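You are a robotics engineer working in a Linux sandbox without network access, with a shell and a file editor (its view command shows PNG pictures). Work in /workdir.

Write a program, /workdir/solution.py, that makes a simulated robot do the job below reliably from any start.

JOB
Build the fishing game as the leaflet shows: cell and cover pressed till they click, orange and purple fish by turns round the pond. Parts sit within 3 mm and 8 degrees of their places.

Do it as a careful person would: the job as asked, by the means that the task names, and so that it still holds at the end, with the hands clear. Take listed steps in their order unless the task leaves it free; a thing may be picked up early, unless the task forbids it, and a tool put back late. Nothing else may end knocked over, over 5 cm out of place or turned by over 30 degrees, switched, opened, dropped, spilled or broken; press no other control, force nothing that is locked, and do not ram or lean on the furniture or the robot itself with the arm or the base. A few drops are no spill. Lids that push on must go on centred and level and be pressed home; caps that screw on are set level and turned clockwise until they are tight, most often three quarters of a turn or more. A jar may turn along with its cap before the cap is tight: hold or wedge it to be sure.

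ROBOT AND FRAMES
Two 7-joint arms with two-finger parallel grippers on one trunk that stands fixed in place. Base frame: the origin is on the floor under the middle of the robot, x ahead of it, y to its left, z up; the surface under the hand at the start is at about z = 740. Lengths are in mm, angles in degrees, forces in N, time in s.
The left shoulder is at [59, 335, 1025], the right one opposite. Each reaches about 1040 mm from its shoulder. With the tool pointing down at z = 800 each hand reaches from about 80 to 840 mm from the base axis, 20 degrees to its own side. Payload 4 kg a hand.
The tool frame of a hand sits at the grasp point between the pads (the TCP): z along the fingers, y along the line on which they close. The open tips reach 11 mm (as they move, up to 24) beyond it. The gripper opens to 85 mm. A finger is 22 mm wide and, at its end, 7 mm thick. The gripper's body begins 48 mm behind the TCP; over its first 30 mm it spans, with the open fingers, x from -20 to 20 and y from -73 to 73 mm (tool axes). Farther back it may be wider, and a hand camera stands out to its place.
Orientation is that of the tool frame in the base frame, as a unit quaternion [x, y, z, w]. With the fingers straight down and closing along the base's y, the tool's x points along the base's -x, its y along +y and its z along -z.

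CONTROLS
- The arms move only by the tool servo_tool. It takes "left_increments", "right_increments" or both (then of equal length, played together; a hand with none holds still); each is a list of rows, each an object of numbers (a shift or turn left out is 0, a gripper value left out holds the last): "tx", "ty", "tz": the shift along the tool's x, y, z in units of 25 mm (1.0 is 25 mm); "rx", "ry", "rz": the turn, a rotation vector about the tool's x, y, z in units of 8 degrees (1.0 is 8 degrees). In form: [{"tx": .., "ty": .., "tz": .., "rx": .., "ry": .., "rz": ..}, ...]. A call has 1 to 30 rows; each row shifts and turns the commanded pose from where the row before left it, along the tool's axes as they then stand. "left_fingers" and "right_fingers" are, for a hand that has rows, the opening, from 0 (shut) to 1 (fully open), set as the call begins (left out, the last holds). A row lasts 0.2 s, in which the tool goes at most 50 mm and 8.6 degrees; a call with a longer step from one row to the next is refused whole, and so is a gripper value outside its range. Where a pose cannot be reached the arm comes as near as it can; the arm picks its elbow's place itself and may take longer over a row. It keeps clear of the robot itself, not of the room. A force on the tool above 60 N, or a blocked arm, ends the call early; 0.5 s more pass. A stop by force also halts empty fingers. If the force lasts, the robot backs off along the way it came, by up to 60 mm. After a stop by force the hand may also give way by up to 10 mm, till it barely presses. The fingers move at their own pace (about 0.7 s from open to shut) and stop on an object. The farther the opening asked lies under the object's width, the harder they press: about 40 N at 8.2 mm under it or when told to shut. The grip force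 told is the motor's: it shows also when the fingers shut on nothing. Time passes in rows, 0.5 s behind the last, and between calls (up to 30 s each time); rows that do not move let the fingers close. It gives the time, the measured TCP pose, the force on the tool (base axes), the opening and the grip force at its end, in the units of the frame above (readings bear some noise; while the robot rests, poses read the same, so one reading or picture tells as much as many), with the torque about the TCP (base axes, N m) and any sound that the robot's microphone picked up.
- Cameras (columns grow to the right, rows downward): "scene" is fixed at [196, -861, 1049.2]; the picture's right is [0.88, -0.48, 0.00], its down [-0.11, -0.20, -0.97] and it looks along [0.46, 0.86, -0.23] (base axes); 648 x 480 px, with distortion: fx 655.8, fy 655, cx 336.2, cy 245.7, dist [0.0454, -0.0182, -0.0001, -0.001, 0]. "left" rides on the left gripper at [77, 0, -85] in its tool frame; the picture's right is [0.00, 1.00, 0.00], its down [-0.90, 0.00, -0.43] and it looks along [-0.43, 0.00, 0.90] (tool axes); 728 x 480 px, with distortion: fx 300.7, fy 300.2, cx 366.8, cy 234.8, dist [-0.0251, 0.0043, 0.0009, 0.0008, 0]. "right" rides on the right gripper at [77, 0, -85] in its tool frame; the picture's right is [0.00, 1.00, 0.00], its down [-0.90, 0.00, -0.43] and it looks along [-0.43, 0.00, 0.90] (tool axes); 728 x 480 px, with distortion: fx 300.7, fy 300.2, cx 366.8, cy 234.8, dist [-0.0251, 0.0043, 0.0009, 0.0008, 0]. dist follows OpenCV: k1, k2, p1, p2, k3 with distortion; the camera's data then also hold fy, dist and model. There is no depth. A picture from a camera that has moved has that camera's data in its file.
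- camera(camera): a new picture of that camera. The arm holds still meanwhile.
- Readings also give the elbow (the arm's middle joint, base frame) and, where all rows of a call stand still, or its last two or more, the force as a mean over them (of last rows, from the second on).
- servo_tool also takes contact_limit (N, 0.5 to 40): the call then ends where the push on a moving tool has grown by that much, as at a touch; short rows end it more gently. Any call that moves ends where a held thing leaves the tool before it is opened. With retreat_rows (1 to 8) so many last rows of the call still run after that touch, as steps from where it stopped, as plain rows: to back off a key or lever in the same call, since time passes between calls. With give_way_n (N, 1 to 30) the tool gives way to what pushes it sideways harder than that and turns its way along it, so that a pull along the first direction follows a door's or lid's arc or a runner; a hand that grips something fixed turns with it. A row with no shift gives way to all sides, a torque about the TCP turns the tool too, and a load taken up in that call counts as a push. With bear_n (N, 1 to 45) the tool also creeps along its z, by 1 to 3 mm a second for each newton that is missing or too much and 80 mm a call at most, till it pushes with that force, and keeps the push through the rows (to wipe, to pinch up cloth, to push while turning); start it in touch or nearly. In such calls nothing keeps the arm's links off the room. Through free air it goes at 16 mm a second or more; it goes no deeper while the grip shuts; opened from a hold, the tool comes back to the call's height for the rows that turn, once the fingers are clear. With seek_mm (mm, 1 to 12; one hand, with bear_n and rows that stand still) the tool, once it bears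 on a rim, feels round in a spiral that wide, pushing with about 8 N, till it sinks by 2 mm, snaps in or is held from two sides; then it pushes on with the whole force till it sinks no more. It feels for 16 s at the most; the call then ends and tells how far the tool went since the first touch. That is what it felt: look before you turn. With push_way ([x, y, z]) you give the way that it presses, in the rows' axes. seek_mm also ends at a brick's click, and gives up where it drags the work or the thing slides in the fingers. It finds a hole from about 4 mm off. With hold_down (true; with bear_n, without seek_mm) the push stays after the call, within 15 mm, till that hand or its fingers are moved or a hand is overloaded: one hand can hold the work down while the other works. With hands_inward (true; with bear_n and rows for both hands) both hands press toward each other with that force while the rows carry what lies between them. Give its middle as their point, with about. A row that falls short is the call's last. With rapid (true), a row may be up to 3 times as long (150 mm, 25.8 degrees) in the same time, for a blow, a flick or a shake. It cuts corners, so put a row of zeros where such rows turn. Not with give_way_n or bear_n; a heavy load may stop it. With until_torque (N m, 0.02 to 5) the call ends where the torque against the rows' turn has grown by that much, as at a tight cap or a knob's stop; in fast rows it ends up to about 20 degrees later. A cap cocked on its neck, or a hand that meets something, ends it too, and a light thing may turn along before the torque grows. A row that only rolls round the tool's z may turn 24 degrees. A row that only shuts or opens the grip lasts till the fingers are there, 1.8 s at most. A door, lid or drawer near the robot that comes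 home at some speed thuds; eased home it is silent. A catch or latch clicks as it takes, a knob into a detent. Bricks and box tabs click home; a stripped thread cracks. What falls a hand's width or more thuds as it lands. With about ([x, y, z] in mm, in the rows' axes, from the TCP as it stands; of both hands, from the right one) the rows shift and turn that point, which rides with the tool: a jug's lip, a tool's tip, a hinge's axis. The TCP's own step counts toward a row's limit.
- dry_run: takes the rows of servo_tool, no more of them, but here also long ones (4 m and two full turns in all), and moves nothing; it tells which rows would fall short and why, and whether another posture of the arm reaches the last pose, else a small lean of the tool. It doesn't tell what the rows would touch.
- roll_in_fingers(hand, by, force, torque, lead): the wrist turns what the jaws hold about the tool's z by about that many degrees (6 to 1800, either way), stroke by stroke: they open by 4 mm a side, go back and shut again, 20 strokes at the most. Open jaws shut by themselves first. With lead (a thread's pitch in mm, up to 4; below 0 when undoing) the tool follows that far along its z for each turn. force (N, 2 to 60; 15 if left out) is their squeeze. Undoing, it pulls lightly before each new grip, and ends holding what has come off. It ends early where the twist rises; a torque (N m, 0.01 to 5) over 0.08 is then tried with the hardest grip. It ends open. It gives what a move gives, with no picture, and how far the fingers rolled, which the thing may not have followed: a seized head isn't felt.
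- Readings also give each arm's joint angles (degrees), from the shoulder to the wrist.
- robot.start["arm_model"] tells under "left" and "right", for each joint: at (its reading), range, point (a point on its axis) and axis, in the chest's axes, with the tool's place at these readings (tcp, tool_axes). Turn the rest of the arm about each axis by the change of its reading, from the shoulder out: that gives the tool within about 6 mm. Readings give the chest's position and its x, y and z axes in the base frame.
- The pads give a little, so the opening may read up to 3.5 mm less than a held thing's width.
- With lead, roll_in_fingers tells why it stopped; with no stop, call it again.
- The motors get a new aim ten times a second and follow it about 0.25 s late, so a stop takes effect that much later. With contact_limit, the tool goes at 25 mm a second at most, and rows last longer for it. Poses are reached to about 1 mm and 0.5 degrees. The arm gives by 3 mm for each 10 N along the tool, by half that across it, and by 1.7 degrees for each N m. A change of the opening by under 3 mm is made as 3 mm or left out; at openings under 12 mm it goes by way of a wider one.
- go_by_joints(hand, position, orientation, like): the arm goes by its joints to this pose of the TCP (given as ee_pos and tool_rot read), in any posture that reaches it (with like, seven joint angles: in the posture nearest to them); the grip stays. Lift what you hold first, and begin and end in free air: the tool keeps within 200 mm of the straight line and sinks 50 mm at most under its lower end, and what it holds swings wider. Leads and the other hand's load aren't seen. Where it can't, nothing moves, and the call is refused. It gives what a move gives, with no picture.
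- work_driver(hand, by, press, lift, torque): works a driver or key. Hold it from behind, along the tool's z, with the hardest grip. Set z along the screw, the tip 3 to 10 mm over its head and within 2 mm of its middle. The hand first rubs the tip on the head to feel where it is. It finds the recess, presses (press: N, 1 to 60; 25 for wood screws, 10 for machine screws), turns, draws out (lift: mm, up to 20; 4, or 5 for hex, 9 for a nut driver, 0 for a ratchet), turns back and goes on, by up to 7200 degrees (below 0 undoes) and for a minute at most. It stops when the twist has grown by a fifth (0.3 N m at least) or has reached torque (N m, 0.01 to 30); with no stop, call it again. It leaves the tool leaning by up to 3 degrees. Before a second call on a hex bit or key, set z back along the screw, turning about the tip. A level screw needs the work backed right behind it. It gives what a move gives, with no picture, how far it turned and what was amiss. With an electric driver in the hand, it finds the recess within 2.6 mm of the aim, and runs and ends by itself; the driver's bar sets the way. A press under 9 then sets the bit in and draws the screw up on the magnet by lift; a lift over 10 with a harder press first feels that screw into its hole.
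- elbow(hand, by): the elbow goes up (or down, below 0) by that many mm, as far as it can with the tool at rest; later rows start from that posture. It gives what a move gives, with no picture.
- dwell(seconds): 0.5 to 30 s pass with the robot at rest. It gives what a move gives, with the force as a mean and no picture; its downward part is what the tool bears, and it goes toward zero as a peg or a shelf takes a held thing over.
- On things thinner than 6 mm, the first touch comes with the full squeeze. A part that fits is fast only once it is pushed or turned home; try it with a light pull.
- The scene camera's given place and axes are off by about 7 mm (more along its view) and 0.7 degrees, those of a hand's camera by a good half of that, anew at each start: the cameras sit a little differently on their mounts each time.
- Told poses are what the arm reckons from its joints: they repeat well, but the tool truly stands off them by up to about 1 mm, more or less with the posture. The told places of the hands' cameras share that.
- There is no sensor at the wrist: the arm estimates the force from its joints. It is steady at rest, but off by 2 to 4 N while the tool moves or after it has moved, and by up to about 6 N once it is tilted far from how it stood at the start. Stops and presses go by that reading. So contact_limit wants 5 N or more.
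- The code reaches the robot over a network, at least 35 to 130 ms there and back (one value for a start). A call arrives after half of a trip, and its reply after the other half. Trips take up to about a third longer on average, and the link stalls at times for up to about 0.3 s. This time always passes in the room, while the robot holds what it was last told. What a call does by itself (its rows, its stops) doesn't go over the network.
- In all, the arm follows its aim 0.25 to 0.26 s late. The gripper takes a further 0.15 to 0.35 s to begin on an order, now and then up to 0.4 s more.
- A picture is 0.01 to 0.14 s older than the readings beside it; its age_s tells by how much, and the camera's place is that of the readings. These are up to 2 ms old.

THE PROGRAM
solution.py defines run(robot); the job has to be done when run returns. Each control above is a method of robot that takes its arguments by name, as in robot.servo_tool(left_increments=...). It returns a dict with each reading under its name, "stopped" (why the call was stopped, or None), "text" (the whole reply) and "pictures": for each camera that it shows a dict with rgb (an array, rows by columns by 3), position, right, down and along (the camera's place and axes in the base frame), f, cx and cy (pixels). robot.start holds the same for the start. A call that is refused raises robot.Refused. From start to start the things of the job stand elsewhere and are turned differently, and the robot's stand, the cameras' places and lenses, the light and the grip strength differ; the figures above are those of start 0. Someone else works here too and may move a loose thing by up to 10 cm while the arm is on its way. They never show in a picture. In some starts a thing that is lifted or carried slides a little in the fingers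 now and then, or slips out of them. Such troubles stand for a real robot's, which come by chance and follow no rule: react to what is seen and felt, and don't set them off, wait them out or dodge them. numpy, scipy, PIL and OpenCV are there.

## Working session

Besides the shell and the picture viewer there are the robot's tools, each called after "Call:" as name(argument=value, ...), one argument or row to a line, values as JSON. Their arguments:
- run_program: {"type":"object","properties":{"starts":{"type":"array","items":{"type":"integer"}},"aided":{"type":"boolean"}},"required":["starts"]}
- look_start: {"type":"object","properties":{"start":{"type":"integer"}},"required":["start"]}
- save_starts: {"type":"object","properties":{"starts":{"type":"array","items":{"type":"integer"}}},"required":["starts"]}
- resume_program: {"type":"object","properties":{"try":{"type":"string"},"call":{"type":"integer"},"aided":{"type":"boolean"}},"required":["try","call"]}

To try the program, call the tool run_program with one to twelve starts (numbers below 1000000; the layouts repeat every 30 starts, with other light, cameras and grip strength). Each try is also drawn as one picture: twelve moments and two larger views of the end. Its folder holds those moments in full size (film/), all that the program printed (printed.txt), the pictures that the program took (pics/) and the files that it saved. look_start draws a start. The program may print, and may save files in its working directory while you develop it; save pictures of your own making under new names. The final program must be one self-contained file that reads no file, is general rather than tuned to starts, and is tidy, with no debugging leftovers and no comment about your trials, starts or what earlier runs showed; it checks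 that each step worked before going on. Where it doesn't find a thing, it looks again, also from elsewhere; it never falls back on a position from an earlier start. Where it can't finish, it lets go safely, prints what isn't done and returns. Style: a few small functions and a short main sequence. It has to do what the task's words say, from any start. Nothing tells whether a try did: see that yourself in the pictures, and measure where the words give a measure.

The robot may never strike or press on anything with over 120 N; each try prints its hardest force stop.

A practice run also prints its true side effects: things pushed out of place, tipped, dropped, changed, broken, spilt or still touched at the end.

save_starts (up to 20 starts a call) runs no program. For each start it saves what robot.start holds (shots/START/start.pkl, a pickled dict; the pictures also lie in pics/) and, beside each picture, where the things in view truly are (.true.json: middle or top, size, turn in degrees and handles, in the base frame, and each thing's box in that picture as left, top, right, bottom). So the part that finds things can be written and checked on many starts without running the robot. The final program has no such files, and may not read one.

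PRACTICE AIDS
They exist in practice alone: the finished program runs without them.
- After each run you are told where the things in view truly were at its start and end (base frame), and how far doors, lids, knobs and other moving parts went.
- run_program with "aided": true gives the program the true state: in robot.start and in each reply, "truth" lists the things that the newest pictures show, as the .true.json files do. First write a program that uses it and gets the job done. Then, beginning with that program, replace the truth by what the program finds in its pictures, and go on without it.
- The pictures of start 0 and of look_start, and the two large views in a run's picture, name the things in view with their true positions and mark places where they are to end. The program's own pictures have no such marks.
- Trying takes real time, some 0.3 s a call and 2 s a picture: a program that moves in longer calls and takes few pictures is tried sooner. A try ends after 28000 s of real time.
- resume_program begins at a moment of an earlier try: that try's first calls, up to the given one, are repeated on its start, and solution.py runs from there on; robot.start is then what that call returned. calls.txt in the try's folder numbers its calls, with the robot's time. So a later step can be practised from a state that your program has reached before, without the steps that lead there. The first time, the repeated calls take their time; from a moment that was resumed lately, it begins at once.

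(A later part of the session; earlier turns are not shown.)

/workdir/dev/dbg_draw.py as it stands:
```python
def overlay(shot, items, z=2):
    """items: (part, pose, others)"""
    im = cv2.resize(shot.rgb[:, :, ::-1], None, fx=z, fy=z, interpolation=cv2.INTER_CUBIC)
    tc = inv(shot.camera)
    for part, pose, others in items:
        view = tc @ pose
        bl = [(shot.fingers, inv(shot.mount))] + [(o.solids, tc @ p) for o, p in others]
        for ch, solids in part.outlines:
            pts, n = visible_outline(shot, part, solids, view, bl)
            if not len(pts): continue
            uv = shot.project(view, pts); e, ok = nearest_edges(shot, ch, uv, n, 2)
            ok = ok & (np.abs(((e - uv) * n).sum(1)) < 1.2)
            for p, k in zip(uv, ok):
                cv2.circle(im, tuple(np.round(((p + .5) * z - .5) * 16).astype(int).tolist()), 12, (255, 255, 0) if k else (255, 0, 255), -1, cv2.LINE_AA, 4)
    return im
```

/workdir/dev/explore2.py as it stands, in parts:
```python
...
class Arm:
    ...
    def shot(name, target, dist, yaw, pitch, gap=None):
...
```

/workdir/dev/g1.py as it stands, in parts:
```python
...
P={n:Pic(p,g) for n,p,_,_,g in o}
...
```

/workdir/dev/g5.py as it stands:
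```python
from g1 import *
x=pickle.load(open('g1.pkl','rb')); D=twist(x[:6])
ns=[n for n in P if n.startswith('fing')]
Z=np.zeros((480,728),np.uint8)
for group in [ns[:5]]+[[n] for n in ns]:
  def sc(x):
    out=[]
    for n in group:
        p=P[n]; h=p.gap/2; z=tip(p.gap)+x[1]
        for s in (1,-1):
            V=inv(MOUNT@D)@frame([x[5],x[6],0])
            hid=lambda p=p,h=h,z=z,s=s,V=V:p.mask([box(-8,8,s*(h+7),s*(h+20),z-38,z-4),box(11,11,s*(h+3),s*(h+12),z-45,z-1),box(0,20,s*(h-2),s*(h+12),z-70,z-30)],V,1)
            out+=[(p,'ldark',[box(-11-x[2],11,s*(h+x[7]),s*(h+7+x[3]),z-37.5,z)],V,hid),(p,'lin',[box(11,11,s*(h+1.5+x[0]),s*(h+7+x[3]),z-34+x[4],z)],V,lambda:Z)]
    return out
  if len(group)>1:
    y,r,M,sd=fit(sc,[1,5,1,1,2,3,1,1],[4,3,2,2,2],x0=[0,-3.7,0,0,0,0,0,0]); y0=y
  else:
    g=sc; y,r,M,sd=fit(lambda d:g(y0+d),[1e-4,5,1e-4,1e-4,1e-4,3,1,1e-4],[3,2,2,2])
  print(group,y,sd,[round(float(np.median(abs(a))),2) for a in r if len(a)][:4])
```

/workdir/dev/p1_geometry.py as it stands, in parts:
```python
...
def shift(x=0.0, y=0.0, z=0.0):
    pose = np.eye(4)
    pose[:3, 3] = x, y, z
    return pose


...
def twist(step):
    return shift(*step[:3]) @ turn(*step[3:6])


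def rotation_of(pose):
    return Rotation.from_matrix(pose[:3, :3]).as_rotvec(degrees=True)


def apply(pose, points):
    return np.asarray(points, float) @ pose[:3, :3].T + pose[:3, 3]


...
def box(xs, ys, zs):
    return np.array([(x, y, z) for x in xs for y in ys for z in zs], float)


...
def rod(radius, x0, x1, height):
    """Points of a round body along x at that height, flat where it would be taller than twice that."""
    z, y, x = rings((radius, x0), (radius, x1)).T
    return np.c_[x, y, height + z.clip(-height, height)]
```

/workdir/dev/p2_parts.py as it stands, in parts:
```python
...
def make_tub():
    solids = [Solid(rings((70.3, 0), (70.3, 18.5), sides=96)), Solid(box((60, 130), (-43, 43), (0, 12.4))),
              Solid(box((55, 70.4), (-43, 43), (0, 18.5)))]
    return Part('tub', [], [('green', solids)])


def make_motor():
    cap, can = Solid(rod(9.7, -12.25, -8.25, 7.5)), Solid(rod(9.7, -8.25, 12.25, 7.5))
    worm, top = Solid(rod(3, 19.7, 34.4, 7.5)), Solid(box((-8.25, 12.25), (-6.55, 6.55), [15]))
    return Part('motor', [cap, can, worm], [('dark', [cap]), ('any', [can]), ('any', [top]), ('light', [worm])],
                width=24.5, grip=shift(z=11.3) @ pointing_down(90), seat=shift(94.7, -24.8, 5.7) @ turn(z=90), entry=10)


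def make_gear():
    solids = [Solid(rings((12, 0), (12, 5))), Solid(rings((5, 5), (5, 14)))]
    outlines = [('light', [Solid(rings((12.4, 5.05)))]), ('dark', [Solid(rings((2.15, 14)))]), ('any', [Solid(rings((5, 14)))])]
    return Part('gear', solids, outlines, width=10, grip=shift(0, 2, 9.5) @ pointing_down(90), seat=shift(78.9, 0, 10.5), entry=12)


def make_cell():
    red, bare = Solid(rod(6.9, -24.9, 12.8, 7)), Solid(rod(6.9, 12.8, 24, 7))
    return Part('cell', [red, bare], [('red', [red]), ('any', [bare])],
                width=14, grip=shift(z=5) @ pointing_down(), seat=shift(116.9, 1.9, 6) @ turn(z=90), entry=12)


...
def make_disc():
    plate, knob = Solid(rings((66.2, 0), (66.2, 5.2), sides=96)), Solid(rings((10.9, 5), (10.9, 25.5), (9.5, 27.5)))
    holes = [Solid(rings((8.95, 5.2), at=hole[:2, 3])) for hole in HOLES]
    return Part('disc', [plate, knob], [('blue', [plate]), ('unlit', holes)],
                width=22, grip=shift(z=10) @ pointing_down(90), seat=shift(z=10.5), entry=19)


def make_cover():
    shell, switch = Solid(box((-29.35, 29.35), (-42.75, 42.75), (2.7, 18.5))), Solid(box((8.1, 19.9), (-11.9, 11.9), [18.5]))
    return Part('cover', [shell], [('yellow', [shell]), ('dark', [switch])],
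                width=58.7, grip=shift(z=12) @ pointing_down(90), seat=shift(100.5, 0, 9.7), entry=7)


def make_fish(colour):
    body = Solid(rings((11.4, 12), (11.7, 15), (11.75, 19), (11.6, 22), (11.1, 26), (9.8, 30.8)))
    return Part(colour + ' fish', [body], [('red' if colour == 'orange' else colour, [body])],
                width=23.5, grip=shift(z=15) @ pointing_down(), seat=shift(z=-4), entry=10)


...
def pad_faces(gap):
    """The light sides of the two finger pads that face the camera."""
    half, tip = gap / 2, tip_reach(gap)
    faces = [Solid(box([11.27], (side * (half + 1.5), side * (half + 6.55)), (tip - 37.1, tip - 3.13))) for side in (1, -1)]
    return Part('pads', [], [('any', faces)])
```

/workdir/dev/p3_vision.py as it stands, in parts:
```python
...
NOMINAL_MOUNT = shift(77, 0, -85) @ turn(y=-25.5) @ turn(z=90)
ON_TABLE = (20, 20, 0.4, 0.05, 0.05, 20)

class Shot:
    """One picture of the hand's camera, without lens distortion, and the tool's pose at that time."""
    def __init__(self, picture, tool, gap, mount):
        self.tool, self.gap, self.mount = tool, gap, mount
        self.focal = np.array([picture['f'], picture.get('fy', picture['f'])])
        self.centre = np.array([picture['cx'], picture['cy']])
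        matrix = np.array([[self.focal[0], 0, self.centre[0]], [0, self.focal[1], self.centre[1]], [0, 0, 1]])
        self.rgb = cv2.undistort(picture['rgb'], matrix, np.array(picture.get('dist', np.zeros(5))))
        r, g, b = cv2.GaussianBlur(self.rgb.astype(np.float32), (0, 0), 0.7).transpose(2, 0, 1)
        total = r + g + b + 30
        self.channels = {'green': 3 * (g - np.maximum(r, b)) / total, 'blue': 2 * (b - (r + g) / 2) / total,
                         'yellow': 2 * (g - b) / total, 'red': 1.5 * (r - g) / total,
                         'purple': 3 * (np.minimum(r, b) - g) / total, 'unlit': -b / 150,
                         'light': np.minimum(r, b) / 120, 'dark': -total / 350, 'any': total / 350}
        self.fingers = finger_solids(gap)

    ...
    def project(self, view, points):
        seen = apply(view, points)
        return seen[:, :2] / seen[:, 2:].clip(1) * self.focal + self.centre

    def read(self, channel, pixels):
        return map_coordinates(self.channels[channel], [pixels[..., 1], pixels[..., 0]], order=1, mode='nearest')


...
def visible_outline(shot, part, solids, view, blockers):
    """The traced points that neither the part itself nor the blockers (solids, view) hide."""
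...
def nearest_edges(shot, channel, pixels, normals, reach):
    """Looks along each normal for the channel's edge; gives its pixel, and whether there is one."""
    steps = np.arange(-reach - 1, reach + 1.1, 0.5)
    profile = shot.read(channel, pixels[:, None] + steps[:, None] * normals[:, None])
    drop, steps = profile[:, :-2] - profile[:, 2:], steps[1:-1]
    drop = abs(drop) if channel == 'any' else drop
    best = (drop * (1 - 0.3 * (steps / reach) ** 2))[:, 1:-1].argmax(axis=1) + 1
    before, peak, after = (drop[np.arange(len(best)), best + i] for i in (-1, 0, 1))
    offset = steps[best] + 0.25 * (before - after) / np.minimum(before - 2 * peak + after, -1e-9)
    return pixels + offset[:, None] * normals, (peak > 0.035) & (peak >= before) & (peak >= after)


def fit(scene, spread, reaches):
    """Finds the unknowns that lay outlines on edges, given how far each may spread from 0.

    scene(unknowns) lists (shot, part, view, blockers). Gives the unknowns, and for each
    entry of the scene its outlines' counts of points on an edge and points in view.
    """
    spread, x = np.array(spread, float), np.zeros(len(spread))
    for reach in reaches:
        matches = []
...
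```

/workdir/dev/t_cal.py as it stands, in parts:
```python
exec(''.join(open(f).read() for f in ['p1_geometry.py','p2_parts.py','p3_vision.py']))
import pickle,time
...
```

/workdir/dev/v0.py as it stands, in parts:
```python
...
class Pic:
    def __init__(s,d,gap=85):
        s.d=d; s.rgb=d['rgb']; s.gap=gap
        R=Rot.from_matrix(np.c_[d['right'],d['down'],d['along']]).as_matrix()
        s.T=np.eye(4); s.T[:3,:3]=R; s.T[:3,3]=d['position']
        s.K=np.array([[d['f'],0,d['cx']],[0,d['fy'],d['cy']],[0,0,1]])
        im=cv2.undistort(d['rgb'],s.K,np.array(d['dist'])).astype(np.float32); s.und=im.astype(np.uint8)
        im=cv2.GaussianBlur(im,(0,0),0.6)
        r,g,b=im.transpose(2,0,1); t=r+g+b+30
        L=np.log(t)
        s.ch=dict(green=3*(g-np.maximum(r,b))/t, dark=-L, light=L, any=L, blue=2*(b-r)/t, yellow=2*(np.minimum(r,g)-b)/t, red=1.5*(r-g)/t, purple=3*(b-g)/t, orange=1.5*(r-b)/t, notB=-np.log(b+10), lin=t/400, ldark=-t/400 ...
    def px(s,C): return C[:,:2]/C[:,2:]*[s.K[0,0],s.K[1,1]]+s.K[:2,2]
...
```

View /workdir/v/a.png

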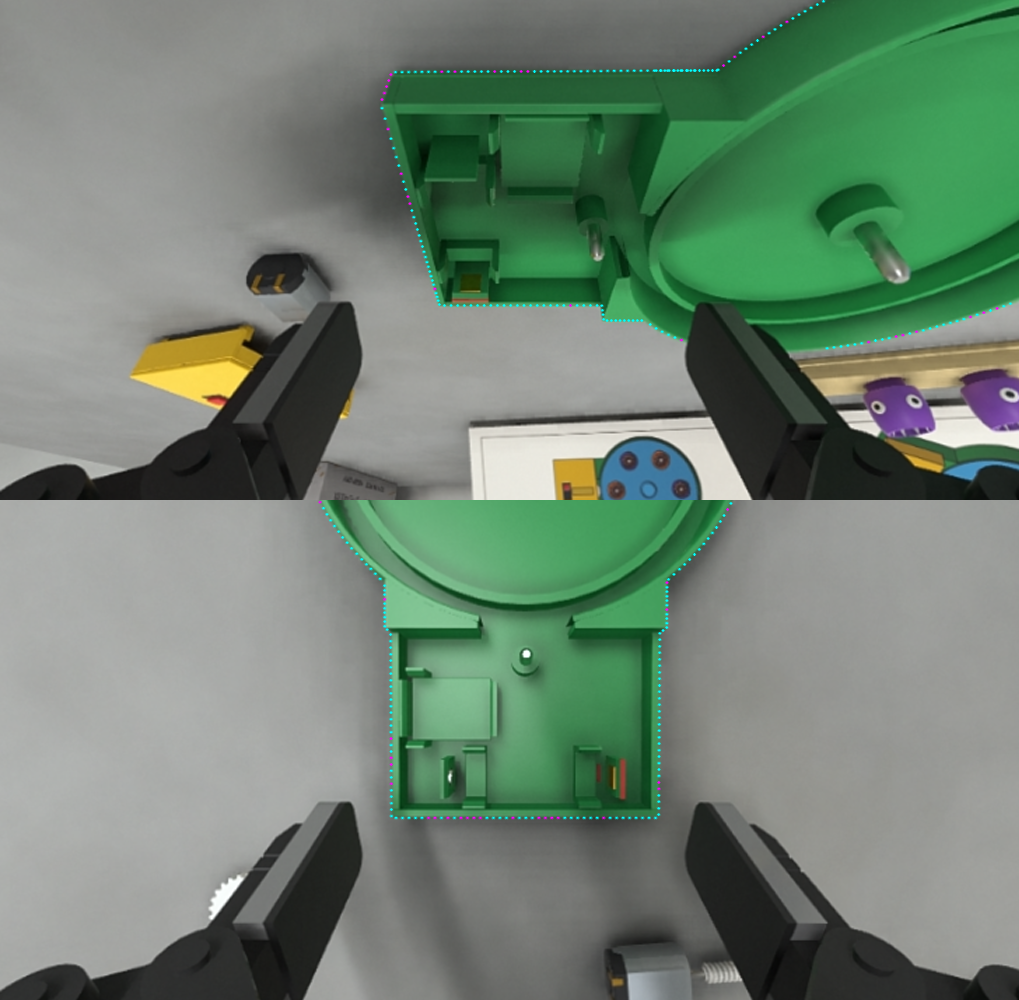

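```bash
cd /workdir/dev; python3 - <<'EOF'
s=open('p3_vision.py').read()
a=s.index("    best = (drop *"); b=s.index("def fit(")
s=s[:a]+'''    before, peak, after, steps = drop[:, :-2], drop[:, 1:-1], drop[:, 2:], steps[1:-1]
    strength = peak * (peak > 0.035) * (peak >= before) * (peak >= after) * (1 - 0.3 * (steps / reach) ** 2)
    offsets = steps + 0.25 * (before - after) / np.minimum(before - 2 * peak + after, -1e-9)
    offset = np.take_along_axis(offsets, strength.argmax(axis=1)[:, None], axis=1)
    return pixels + offset * normals, strength.any(axis=1)


'''+s[b:]
open('p3_vision.py','w').write(s)
EOF
cat > t_cal2.py <<'EOF'
from g1 import *
x1=pickle.load(open('g1.pkl','rb'))
for pw in (1,0.5,0):
    for n in names:
        r,g,b=cv2.GaussianBlur(P[n].und.astype(np.float32),(0,0),0.7).transpose(2,0,1); t=r+g+b+30
        P[n].ch['green']=3*(g-(r+b)/2)/300*(300/t)**pw
    x,r,M,sd=fit(scene,[15]*3+[1]*3+[3,3,3,3]+[2,4,2,2,4,3]+[.3,.3,.3,.05,.05,.05]*len(names),[2,2,2],x0=x1)
    r=np.concatenate(r); print(pw,x[:16],'med',np.median(abs(r)).round(3),'p90',np.percentile(abs(r),90).round(3),x[16:].reshape(-1,6).std(0))
EOF
python3 t_cal2.py | tail -3
```

```text
1 [-2.84  2.18 11.34 -0.11  0.08 -0.05  2.48  0.25  1.42  0.28 -0.18 -1.67 -0.49  0.14 -1.57 -1.15] med 0.145 p90 0.508 [0.18 0.16 0.17 0.03 0.03 0.04]
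0.5 [-2.89  2.34 11.15 -0.05  0.09 -0.05  2.41  0.21  1.16  0.29 -0.19 -1.08 -0.5   0.06 -0.98 -1.09] med 0.108 p90 0.39 [0.16 0.15 0.13 0.02 0.02 0.04]
0 [-2.93  2.44 11.2   0.    0.1  -0.05  2.4   0.16  0.97  0.28 -0.21 -0.79 -0.57 -0.01 -0.68 -1.01] med 0.085 p90 0.319 [0.15 0.15 0.14 0.02 0.02 0.03]
```

```bash
cd /workdir/dev; python3 - <<'EOF'
s=open('v0.py').read()
a=s.index("        s.ch=dict("); b=s.index("    def px(")
s=s[:a]+"        s.ch=dict(green=(g-(r+b)/2)/100, dark=-t/350, light=np.minimum(r,b)/120, any=t/350, blue=(b-(r+g)/2)/150, yellow=(g-b)/150, red=(r-g)/200, purple=((r+b)/2-g)/100, notB=-b/150, lin=t/400, ldark=-t/400)\n"+s[b:]
open('v0.py','w').write(s)
EOF
cat > g2b.py <<'EOF'
from g1 import *
x,r,M,sd=fit(scene,[15]*3+[1]*3+[3,3,3,3]+[2,4,2,2,4,3]+[.3,.3,.3,.05,.05,.05]*len(names),[2,2,2],x0=pickle.load(open('g1.pkl','rb')))
pickle.dump(x,open('g1.pkl','wb')); print(x[:16])
EOF
python3 g2b.py | tail -1; python3 g4.py | tail -n +5 | grep -v "  sd" | head -12; python3 g5.py | tail -n +5 | head -1;  python3 g3.py | tail -n +5 | cut -c1-48 | paste - - 
```

```text
[-2.92  2.44 11.21  0.01  0.1  -0.06  2.4   0.16  0.98  0.28 -0.21 -0.8  -0.57 -0.01 -0.7  -1.01]
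motor [-0.56 -1.74  0.85] 0.32035619667165854 
  g [-12.54  -8.29  12.08  19.88  34.34   9.66   7.43   2.91   6.53] 
gear [-0.58 -1.81  0.52] -0.19415200161176763 
  g [12.48  5.04  2.25 14.02  5.  ] 
cell [-0.64 -1.29  0.8 ] 0.18865774894938997 
  g [  7.07 -24.6   13.25  24.37] 
cover [-1.03 -1.58  2.09] 0.08027721654778842 
  g [29.31 42.79  2.9  18.33  8.1  20.1  11.88] 
disc [-1.12 -1.3   1.07] -0.39512924392076254 
  g [66.12  5.61  9.12 43.91 10.89 27.38] 
fish [-0.62 -1.53  0.66] 0.04708160769847507 
  g [11.53 11.87 11.8  11.8  11.33  9.66 30.96] 
['fing85', 'fing60', 'fing40', 'fing25', 'fing12'] [ 0.02 -3.89 -0.62 -0.44 -0.07  0.25 -0.15 -0.26] [0.03 0.12 0.13 0.04 0.09 0.06 0.01 0.05] [0.16, 0.14, 0.18, 0.16]
gearpin [79.12  0.   22.42] 0.18091241315456383	boss [78.98 -0.15 10.84] 0.46394459729991694
red-x [110.97  29.92  18.14] 0.4187898522680636	red+x [123.1   29.93  18.02] 0.2556196500963078
minus-x [110.79 -25.7   18.46] 0.005640047497170	minus+x [122.77 -25.92  18.21] 0.449304843371953
floor-x+y [ 84.08 -12.34   7.21] 0.9888814705111	floor+x+y [105.15 -12.65   7.19] 0.8998774191563
floor-x-y [ 83.56 -38.51   5.66] 0.0192039098347	front-x [86.18 -9.95 10.7 ] 0.3591681872542265
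front+x [103.73  -9.89  10.45] 0.543456197948470	rear-x [ 85.81 -39.41  13.84] 0.1724527499291795
rear+x [103.81 -39.46  13.87] 0.0987874582039646	mtab-x front [ 82.65 -31.92  16.3 ] 0.1236552559
mtab-x rear [ 82.56 -37.49  16.37] 0.02918886827	mtab+x front [106.86 -31.97  16.17] 0.3204753976
ctab-x-y + [107.99 -13.09  15.14] 0.244491411802	ctab-x-y - [107.77 -19.99  15.09] 0.368856614557
ctab-x+y + [107.91  23.88  15.19] 0.326781730743	ctab-x+y - [107.69  16.96  15.12] 0.393349653327
ctab+x+y + [126.33  23.64  15.21] 0.370173311919	ctab+x+y - [126.59  16.95  14.63] 0.037517574561
saddle [109.72  24.06   6.33] 0.2875003638262579	wedge+ [67.09 14.41 19.  ] 0.39099290171258044
wedge corner [70.66 42.69 19.2 ] 0.1615611100105	inner corner floor [70.3 40.8  2.3] 0.3387357015
gear pin 11 [78.89  0.09 22.37] 0.87509114063823	centre pin 9 [-0.08 -0.22 28.81] 0.9966182221371
[100.77   0.33 148.52]	
```

```bash
cd /workdir/dev; python3 - <<'EOF'
s=open('p3_vision.py').read()
a=s.index("        total = r + g + b + 30"); b=s.index("        self.fingers = ")
s=s[:a]+'''        grey = (r + g + b) / 3
        self.channels = {'green': g - (r + b) / 2, 'blue': b - (r + g) / 2, 'yellow': (g - b) / 1.5, 'red': (r - g) / 1.5,
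                         'purple': (r + b) / 2 - g, 'unlit': -b, 'light': np.minimum(r, b), 'dark': -grey, 'any': grey}
'''+s[b:]
s=s.replace("""    drop, steps = profile[:, :-2]""","""    if channel in COLOURS and reach > 3:    # from afar, shading inside the part must not count as an edge
        profile *= 100 / (shot.read('any', line) + 10)
    drop, steps = profile[:, :-2]""").replace("""    profile = shot.read(channel, pixels[:, None] + steps[:, None] * normals[:, None])""","""    line = pixels[:, None] + steps[:, None] * normals[:, None]
    profile = shot.read(channel, line)""").replace("(peak > 0.035)","(peak > 3.5)").replace("ON_TABLE = ","COLOURS = ('green', 'blue', 'yellow', 'red', 'purple')\nON_TABLE = ")
open('p3_vision.py','w').write(s)
s=open('p2_parts.py').read()
for a,b in [("(70.3, 18.5)","(70.3, 19.2)"),("(0, 12.4)","(0, 13.3)"),("(55, 70.4), (-43, 43), (0, 18.5)","(55, 70.5), (-43, 43), (0, 19.2)"),("(60, 130)","(60, 129.95)"),
 ("rod(9.7, -12.25, -8.25, 7.5)","rod(9.7, -12.3, -8.05, 7.5)"),("rod(9.7, -8.25, 12.25, 7.5)","rod(9.7, -8.05, 12.3, 7.5)"),("rod(3, 19.7, 34.4, 7.5)","rod(2.9, 20.1, 34.55, 7.5)"),("(-8.25, 12.25), (-6.55","(-8.05, 12.3), (-6.55"),
 ("(2.15, 14)","(2.25, 14)"),("(12.4, 5.05)","(12.45, 5.05)"),("rod(6.9, -24.9, 12.8, 7)","rod(7.05, -25, 12.85, 7)"),("rod(6.9, 12.8, 24, 7)","rod(7.05, 12.85, 24, 7)"),
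 ("(66.2, 0), (66.2, 5.2)","(66.1, 0), (66.1, 5.6)"),("(8.95, 5.2)","(9.1, 5.6)"),("(2.7, 18.5)","(2.9, 18.4)"),("(8.1, 19.9), (-11.9, 11.9), [18.5]","(8.1, 20.1), (-11.9, 11.9), [18.4]"),
 ("(11.4, 12), (11.7, 15), (11.75, 19), (11.6, 22), (11.1, 26), (9.8, 30.8)","(11.5, 12), (11.85, 15), (11.85, 19), (11.75, 22), (11.3, 26), (9.7, 31)"),
 ("[11.27]","[11.25]"),("(tip - 37.1, tip - 3.13)","(tip - 37.35, tip - 3.3)"),("shift(94.7, -24.8, 5.7)","shift(94.85, -24.7, 6)"),("shift(78.9, 0, 10.5)","shift(79, 0, 11)"),("shift(116.9, 1.9, 6)","shift(117.05, 2, 6.3)"),("shift(z=10.5)","shift(z=11)"),("shift(100.5, 0, 9.7)","shift(100.6, 0, 10.4)")]:
    assert a in s,a; s=s.replace(a,b)
open('p2_parts.py','w').write(s)
EOF
cat > p5_find.py <<'EOF'
MOUNT_SPREAD = (8, 8, 8, 0.4, 0.4, 0.4)


def mount_from_pads(shot):
    """Where the camera sits on the hand, from the open fingers in its picture."""
    pads, view = pad_faces(shot.gap), inv(NOMINAL_MOUNT)
    points, normals = visible_outline(shot, pads, pads.outlines[0][1], view, [])
    offsets = box(np.arange(-13, 14), np.arange(-13, 14), np.arange(-24, 25, 1.5))
    pixels = shot.project(np.eye(4), (apply(view, points[::5]) - offsets[:, None]).reshape(-1, 3)).reshape(len(offsets), -1, 2)
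    inside, outside = (np.log(shot.read('any', pixels + side * normals[::5]) + 10) for side in (-2.5, 2.5))
    rough = NOMINAL_MOUNT @ shift(*offsets[abs(inside - outside).clip(0, 0.5).sum(axis=1).argmax()])
    x, (counts,) = fit(lambda x: [(shot, pads, inv(rough @ twist(x)), [])], MOUNT_SPREAD, (4, 3, 2, 2))
    return rough @ twist(x), counts[0, 0] / counts[0, 1]


EOF
cat > t_pads.py <<'EOF'
exec(''.join(open(f).read() for f in ['p1_geometry.py','p2_parts.py','p3_vision.py','p5_find.py','dbg_draw.py']))
import pickle,time
np.set_printoptions(precision=2, suppress=True, linewidth=170)
R=[];ims=[]
for i in range(30):
    st=pickle.load(open(f'../shots/{i}/start.pkl','rb')); o=''
    for c in ('right','left'):
        s=Shot(st['pictures'][c],np.eye(4),st[c+'_finger_gap'],NOMINAL_MOUNT)
        M,sup=mount_from_pads(s); d=inv(NOMINAL_MOUNT)@M; o+=f'{d[:3,3]} {rotation_of(d)} {sup:.2f}   '; R.append(np.r_[d[:3,3],rotation_of(d),sup])
        s.mount=M; s.fingers=[]; ims.append(overlay(s,[(pad_faces(s.gap),np.eye(4),[])],1)[260:440,130:600])
    if i<12: print(i,o)
R=np.array(R); print(R.mean(0),R.std(0),R.min(0),R.max(0),sep='\n'); k=np.argsort(R[:,6])[:9]; print(k,R[k,6])
cv2.imwrite('../v/a.png',np.vstack([np.hstack([ims[j] for j in k[a:a+3]]) for a in (0,3,6)]))
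EOF
time python3 t_pads.py
```

```text
0 [0.09 0.39 0.32] [ 0.01 -0.11 -0.21] 0.97   [-2.37  4.59  3.75] [0.26 0.27 0.3 ] 0.99   
1 [-4.58  3.22  1.15] [ 0.25  0.11 -0.31] 0.99   [-2.58 -0.4   5.39] [ 0.16 -0.14 -0.13] 0.99   
2 [-1.23  0.08 -1.7 ] [ 0.25  0.1  -0.05] 1.00   [-3.49 -2.38 -6.01] [-0.02  0.1   0.36] 0.99   
3 [-1.38  0.03  0.93] [-0.27  0.12 -0.17] 1.00   [ 1.83 -0.57  3.45] [ 0.22 -0.    0.05] 1.00   
4 [ 1.57  3.69 -9.28] [0.41 0.52 0.04] 0.98   [-3.4   1.12  1.25] [ 0.22  0.14 -0.11] 0.99   
5 [-2.8  -0.82 -1.04] [0.05 0.18 0.06] 0.99   [ 1.25  1.73 -0.13] [ 0.34  0.18 -0.23] 0.99   
6 [-2.11  2.78  1.71] [0.13 0.26 0.19] 0.99   [-0.43 -3.43 -0.43] [0.12 0.25 0.13] 0.99   
7 [-0.23  1.63  0.51] [0.57 0.22 0.18] 0.99   [ 1.61  1.02 -3.56] [ 0.39 -0.11 -0.26] 0.99   
8 [-0.17 -2.17 -9.7 ] [-0.04 -0.08  0.08] 0.99   [-1.02  4.16  8.23] [-0.06  0.21  0.27] 0.98   
9 [ 3.51 -1.64  0.66] [ 0.06  0.09 -0.03] 0.97   [-2.58  2.23  2.11] [-0.3  -0.07 -0.31] 0.99   
10 [-2.42  1.13 12.03] [-0.13 -0.46 -0.42] 0.99   [ 0.97 -4.71  3.17] [0.23 0.28 0.1 ] 0.99   
11 [-4.5   0.83  3.27] [-0.34 -0.05  0.06] 1.00   [-3.7   3.55  2.31] [-0.55  0.33  0.16] 0.98   
[-0.45  0.75  0.45  0.12  0.09 -0.02  0.99]
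[2.09 2.41 5.32 0.28 0.2  0.18 0.01]
[-4.58 -4.71 -9.7  -0.6  -0.53 -0.42  0.95]
[ 4.48  4.99 15.49  0.85  0.52  0.36  1.  ]
[33 46 38 18 32  0 27 17 23] [0.95 0.96 0.97 0.97 0.97 0.97 0.98 0.98 0.98]
real	0m9.141s
user	0m15.047s
sys	0m0.865s
```

View /workdir/v/a.png

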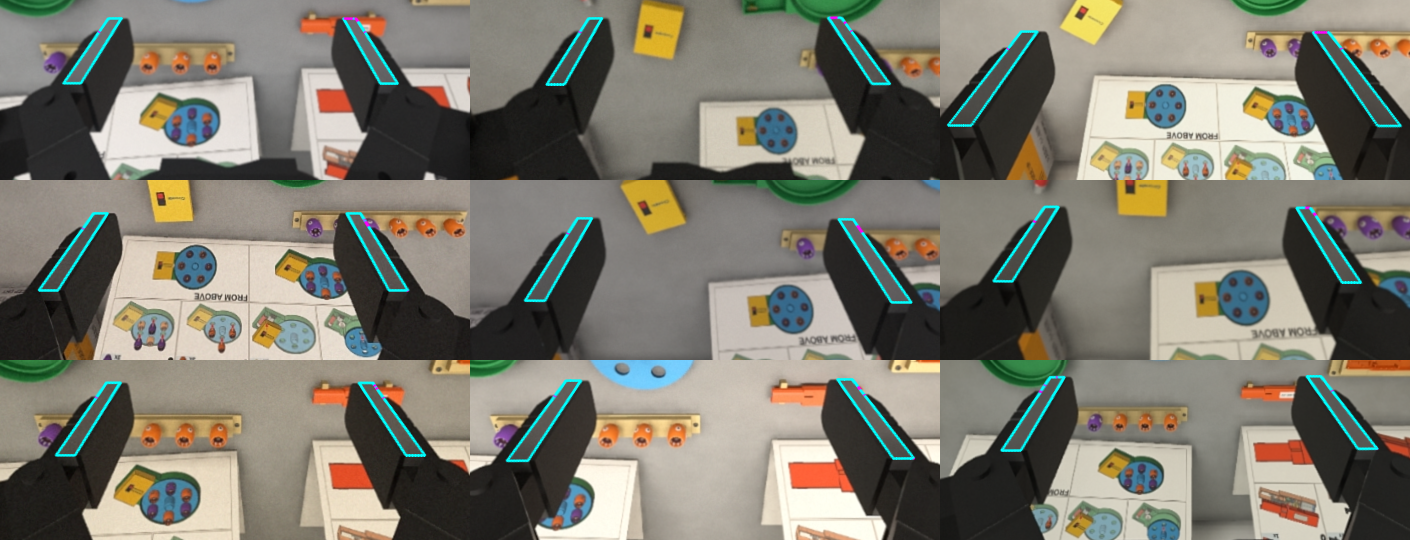

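```bash
cd /workdir; ls; ls dev runs; cat dev/p1_geometry.py dev/p2_parts.py
```

```text
dev
pics
runs
shots
solution.py
start0
v
dev:
dbg_draw.py
explore2.py
g1.pkl
g1.py
g2.py
g2b.py
g3.py
g4.py
g5.py
lib0.py
p1_geometry.py
p2_parts.py
p3_vision.py
p4_hand.py
p5_find.py
t_cal.py
t_cal2.py
t_pads.py
v0.py

runs:
003_start0
004_start24
005_start24
006_start24
"""Builds the fishing game with the right arm, guided by the camera on its hand.

Every part has a small model of its outline. The model is fitted to the edges in
a picture to find the part on the table, in the fingers and in its seat.
Poses are 4 x 4 matrices; lengths are in mm and angles in degrees.
"""
from dataclasses import dataclass, field, replace
from functools import cached_property

import cv2
import numpy as np
from numpy.linalg import inv, norm
from scipy.ndimage import map_coordinates
from scipy.spatial import ConvexHull
from scipy.spatial.transform import Rotation

TABLE = 740.0


# ---------------------------------------------------------------- geometry

def shift(x=0.0, y=0.0, z=0.0):
    pose = np.eye(4)
    pose[:3, 3] = x, y, z
    return pose


def turn(x=0.0, y=0.0, z=0.0):
    pose = np.eye(4)
    pose[:3, :3] = Rotation.from_rotvec([x, y, z], degrees=True).as_matrix()
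    return pose


def twist(step):
    return shift(*step[:3]) @ turn(*step[3:6])


def rotation_of(pose):
    return Rotation.from_matrix(pose[:3, :3]).as_rotvec(degrees=True)


def apply(pose, points):
    return np.asarray(points, float) @ pose[:3, :3].T + pose[:3, 3]


def yaw_of(pose):
    """Heading of a pose, taken from its y axis, which stays level when a tool leans."""
    return np.degrees(np.arctan2(-pose[0, 1], pose[1, 1]))


def wrap(angle, period=360.0):
    return (angle + period / 2) % period - period / 2


def pointing_down(yaw=0.0, lean=0.0):
    return turn(z=yaw) @ turn(y=180 - lean)


class Solid:
    """The convex hull of some points."""

    def __init__(self, *points):
        self.points = np.vstack(points)

    @cached_property
    def planes(self):
        return np.unique(ConvexHull(self.points).equations.round(4), axis=0)

    def blocks(self, eye, points, margin, reach=1.0):
        """Which sight lines from the eye to the points (or reach times as far) meet it."""
        normals, offsets = self.planes[:, :3], self.planes[:, 3] - margin
        rate = (points - eye) @ normals.T + 1e-9
        at = -(normals @ eye + offsets) / rate
        enter = np.where(rate < 0, at, 0).max(axis=1, initial=0)
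        return enter < np.where(rate > 0, at, reach).min(axis=1, initial=reach)


def box(xs, ys, zs):
    return np.array([(x, y, z) for x in xs for y in ys for z in zs], float)


def rings(*profile, at=(0, 0), sides=36):
    """Points of a round body about z, from its (radius, height) pairs."""
    a = np.linspace(0, 2 * np.pi, sides, endpoint=False)
    return np.vstack([np.c_[at[0] + r * np.cos(a), at[1] + r * np.sin(a), np.full(sides, z)] for r, z in profile])


def rod(radius, x0, x1, height):
    """Points of a round body along x at that height, flat where it would be taller than twice that."""
    z, y, x = rings((radius, x0), (radius, x1)).T
    return np.c_[x, y, height + z.clip(-height, height)]


# ---------------------------------------------------------------- the parts

@dataclass
class Part:
    name: str
    solids: list            # what it hides from the camera
    outlines: list          # (picture channel, solids whose joint outline stands out in it)
    width: float = 0.0      # between the pads
    grip: np.ndarray = None  # pose of the fingertips on it
    seat: np.ndarray = None  # its pose on what carries it
    entry: float = 0.0      # height over the seat at which it can first touch


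def make_tub():
    solids = [Solid(rings((70.3, 0), (70.3, 19.2), sides=96)), Solid(box((60, 129.95), (-43, 43), (0, 13.3))),
              Solid(box((55, 70.5), (-43, 43), (0, 19.2)))]
    return Part('tub', [], [('green', solids)])


def make_motor():
    cap, can = Solid(rod(9.7, -12.3, -8.05, 7.5)), Solid(rod(9.7, -8.05, 12.3, 7.5))
    worm, top = Solid(rod(2.9, 20.1, 34.55, 7.5)), Solid(box((-8.05, 12.3), (-6.55, 6.55), [15]))
    return Part('motor', [cap, can, worm], [('dark', [cap]), ('any', [can]), ('any', [top]), ('light', [worm])],
                width=24.5, grip=shift(z=11.3) @ pointing_down(90), seat=shift(94.85, -24.7, 6) @ turn(z=90), entry=10)


def make_gear():
    solids = [Solid(rings((12, 0), (12, 5))), Solid(rings((5, 5), (5, 14)))]
    outlines = [('light', [Solid(rings((12.45, 5.05)))]), ('dark', [Solid(rings((2.25, 14)))]), ('any', [Solid(rings((5, 14)))])]
    return Part('gear', solids, outlines, width=10, grip=shift(0, 2, 9.5) @ pointing_down(90), seat=shift(79, 0, 11), entry=12)


def make_cell():
    red, bare = Solid(rod(7.05, -25, 12.85, 7)), Solid(rod(7.05, 12.85, 24, 7))
    return Part('cell', [red, bare], [('red', [red]), ('any', [bare])],
                width=14, grip=shift(z=5) @ pointing_down(), seat=shift(117.05, 2, 6.3) @ turn(z=90), entry=12)


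HOLES = [turn(z=angle) @ shift(44) for angle in range(0, 360, 60)]


def make_disc():
    plate, knob = Solid(rings((66.1, 0), (66.1, 5.6), sides=96)), Solid(rings((10.9, 5), (10.9, 25.5), (9.5, 27.5)))
    holes = [Solid(rings((9.1, 5.6), at=hole[:2, 3])) for hole in HOLES]
    return Part('disc', [plate, knob], [('blue', [plate]), ('unlit', holes)],
                width=22, grip=shift(z=10) @ pointing_down(90), seat=shift(z=11), entry=19)


def make_cover():
    shell, switch = Solid(box((-29.35, 29.35), (-42.75, 42.75), (2.9, 18.4))), Solid(box((8.1, 20.1), (-11.9, 11.9), [18.4]))
    return Part('cover', [shell], [('yellow', [shell]), ('dark', [switch])],
                width=58.7, grip=shift(z=12) @ pointing_down(90), seat=shift(100.6, 0, 10.4), entry=7)


def make_fish(colour):
    body = Solid(rings((11.5, 12), (11.85, 15), (11.85, 19), (11.75, 22), (11.3, 26), (9.7, 31)))
    return Part(colour + ' fish', [body], [('red' if colour == 'orange' else colour, [body])],
                width=23.5, grip=shift(z=15) @ pointing_down(), seat=shift(z=-4), entry=10)


TUB, MOTOR, GEAR, CELL, DISC, COVER = make_tub(), make_motor(), make_gear(), make_cell(), make_disc(), make_cover()
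ORANGE, PURPLE = make_fish('orange'), make_fish('purple')


def tip_reach(gap):
    """How far the fingertips stand beyond the TCP: they swing on links as they close."""
    return np.sqrt(57.5 ** 2 - (gap / 2 - 5.7) ** 2) - 33.6


def finger_solids(gap):
    half, tip = gap / 2, tip_reach(gap)
    solids = [Solid(box((-32, 32), (-35, 35), (-80, -62)))]
    for side in (1, -1):
        def block(x, y0, y1, z0, z1):
            return box((-x, x), (side * y0, side * y1), (z0, z1))
        solids += [Solid(block(11, half, half + 7, tip - 40, tip - 2)),
                   Solid(block(8, half, half + 11, tip - 38, tip - 6), block(14, half, half + 22, tip - 55, tip - 36)),
                   Solid(block(20, half, half + 34, tip - 60, tip - 40), block(20, 2, 70, -80, -75))]
    return solids


def pad_faces(gap):
    """The light sides of the two finger pads that face the camera."""
    half, tip = gap / 2, tip_reach(gap)
    faces = [Solid(box([11.25], (side * (half + 1.5), side * (half + 6.55)), (tip - 37.35, tip - 3.3))) for side in (1, -1)]
    return Part('pads', [], [('any', faces)])
```

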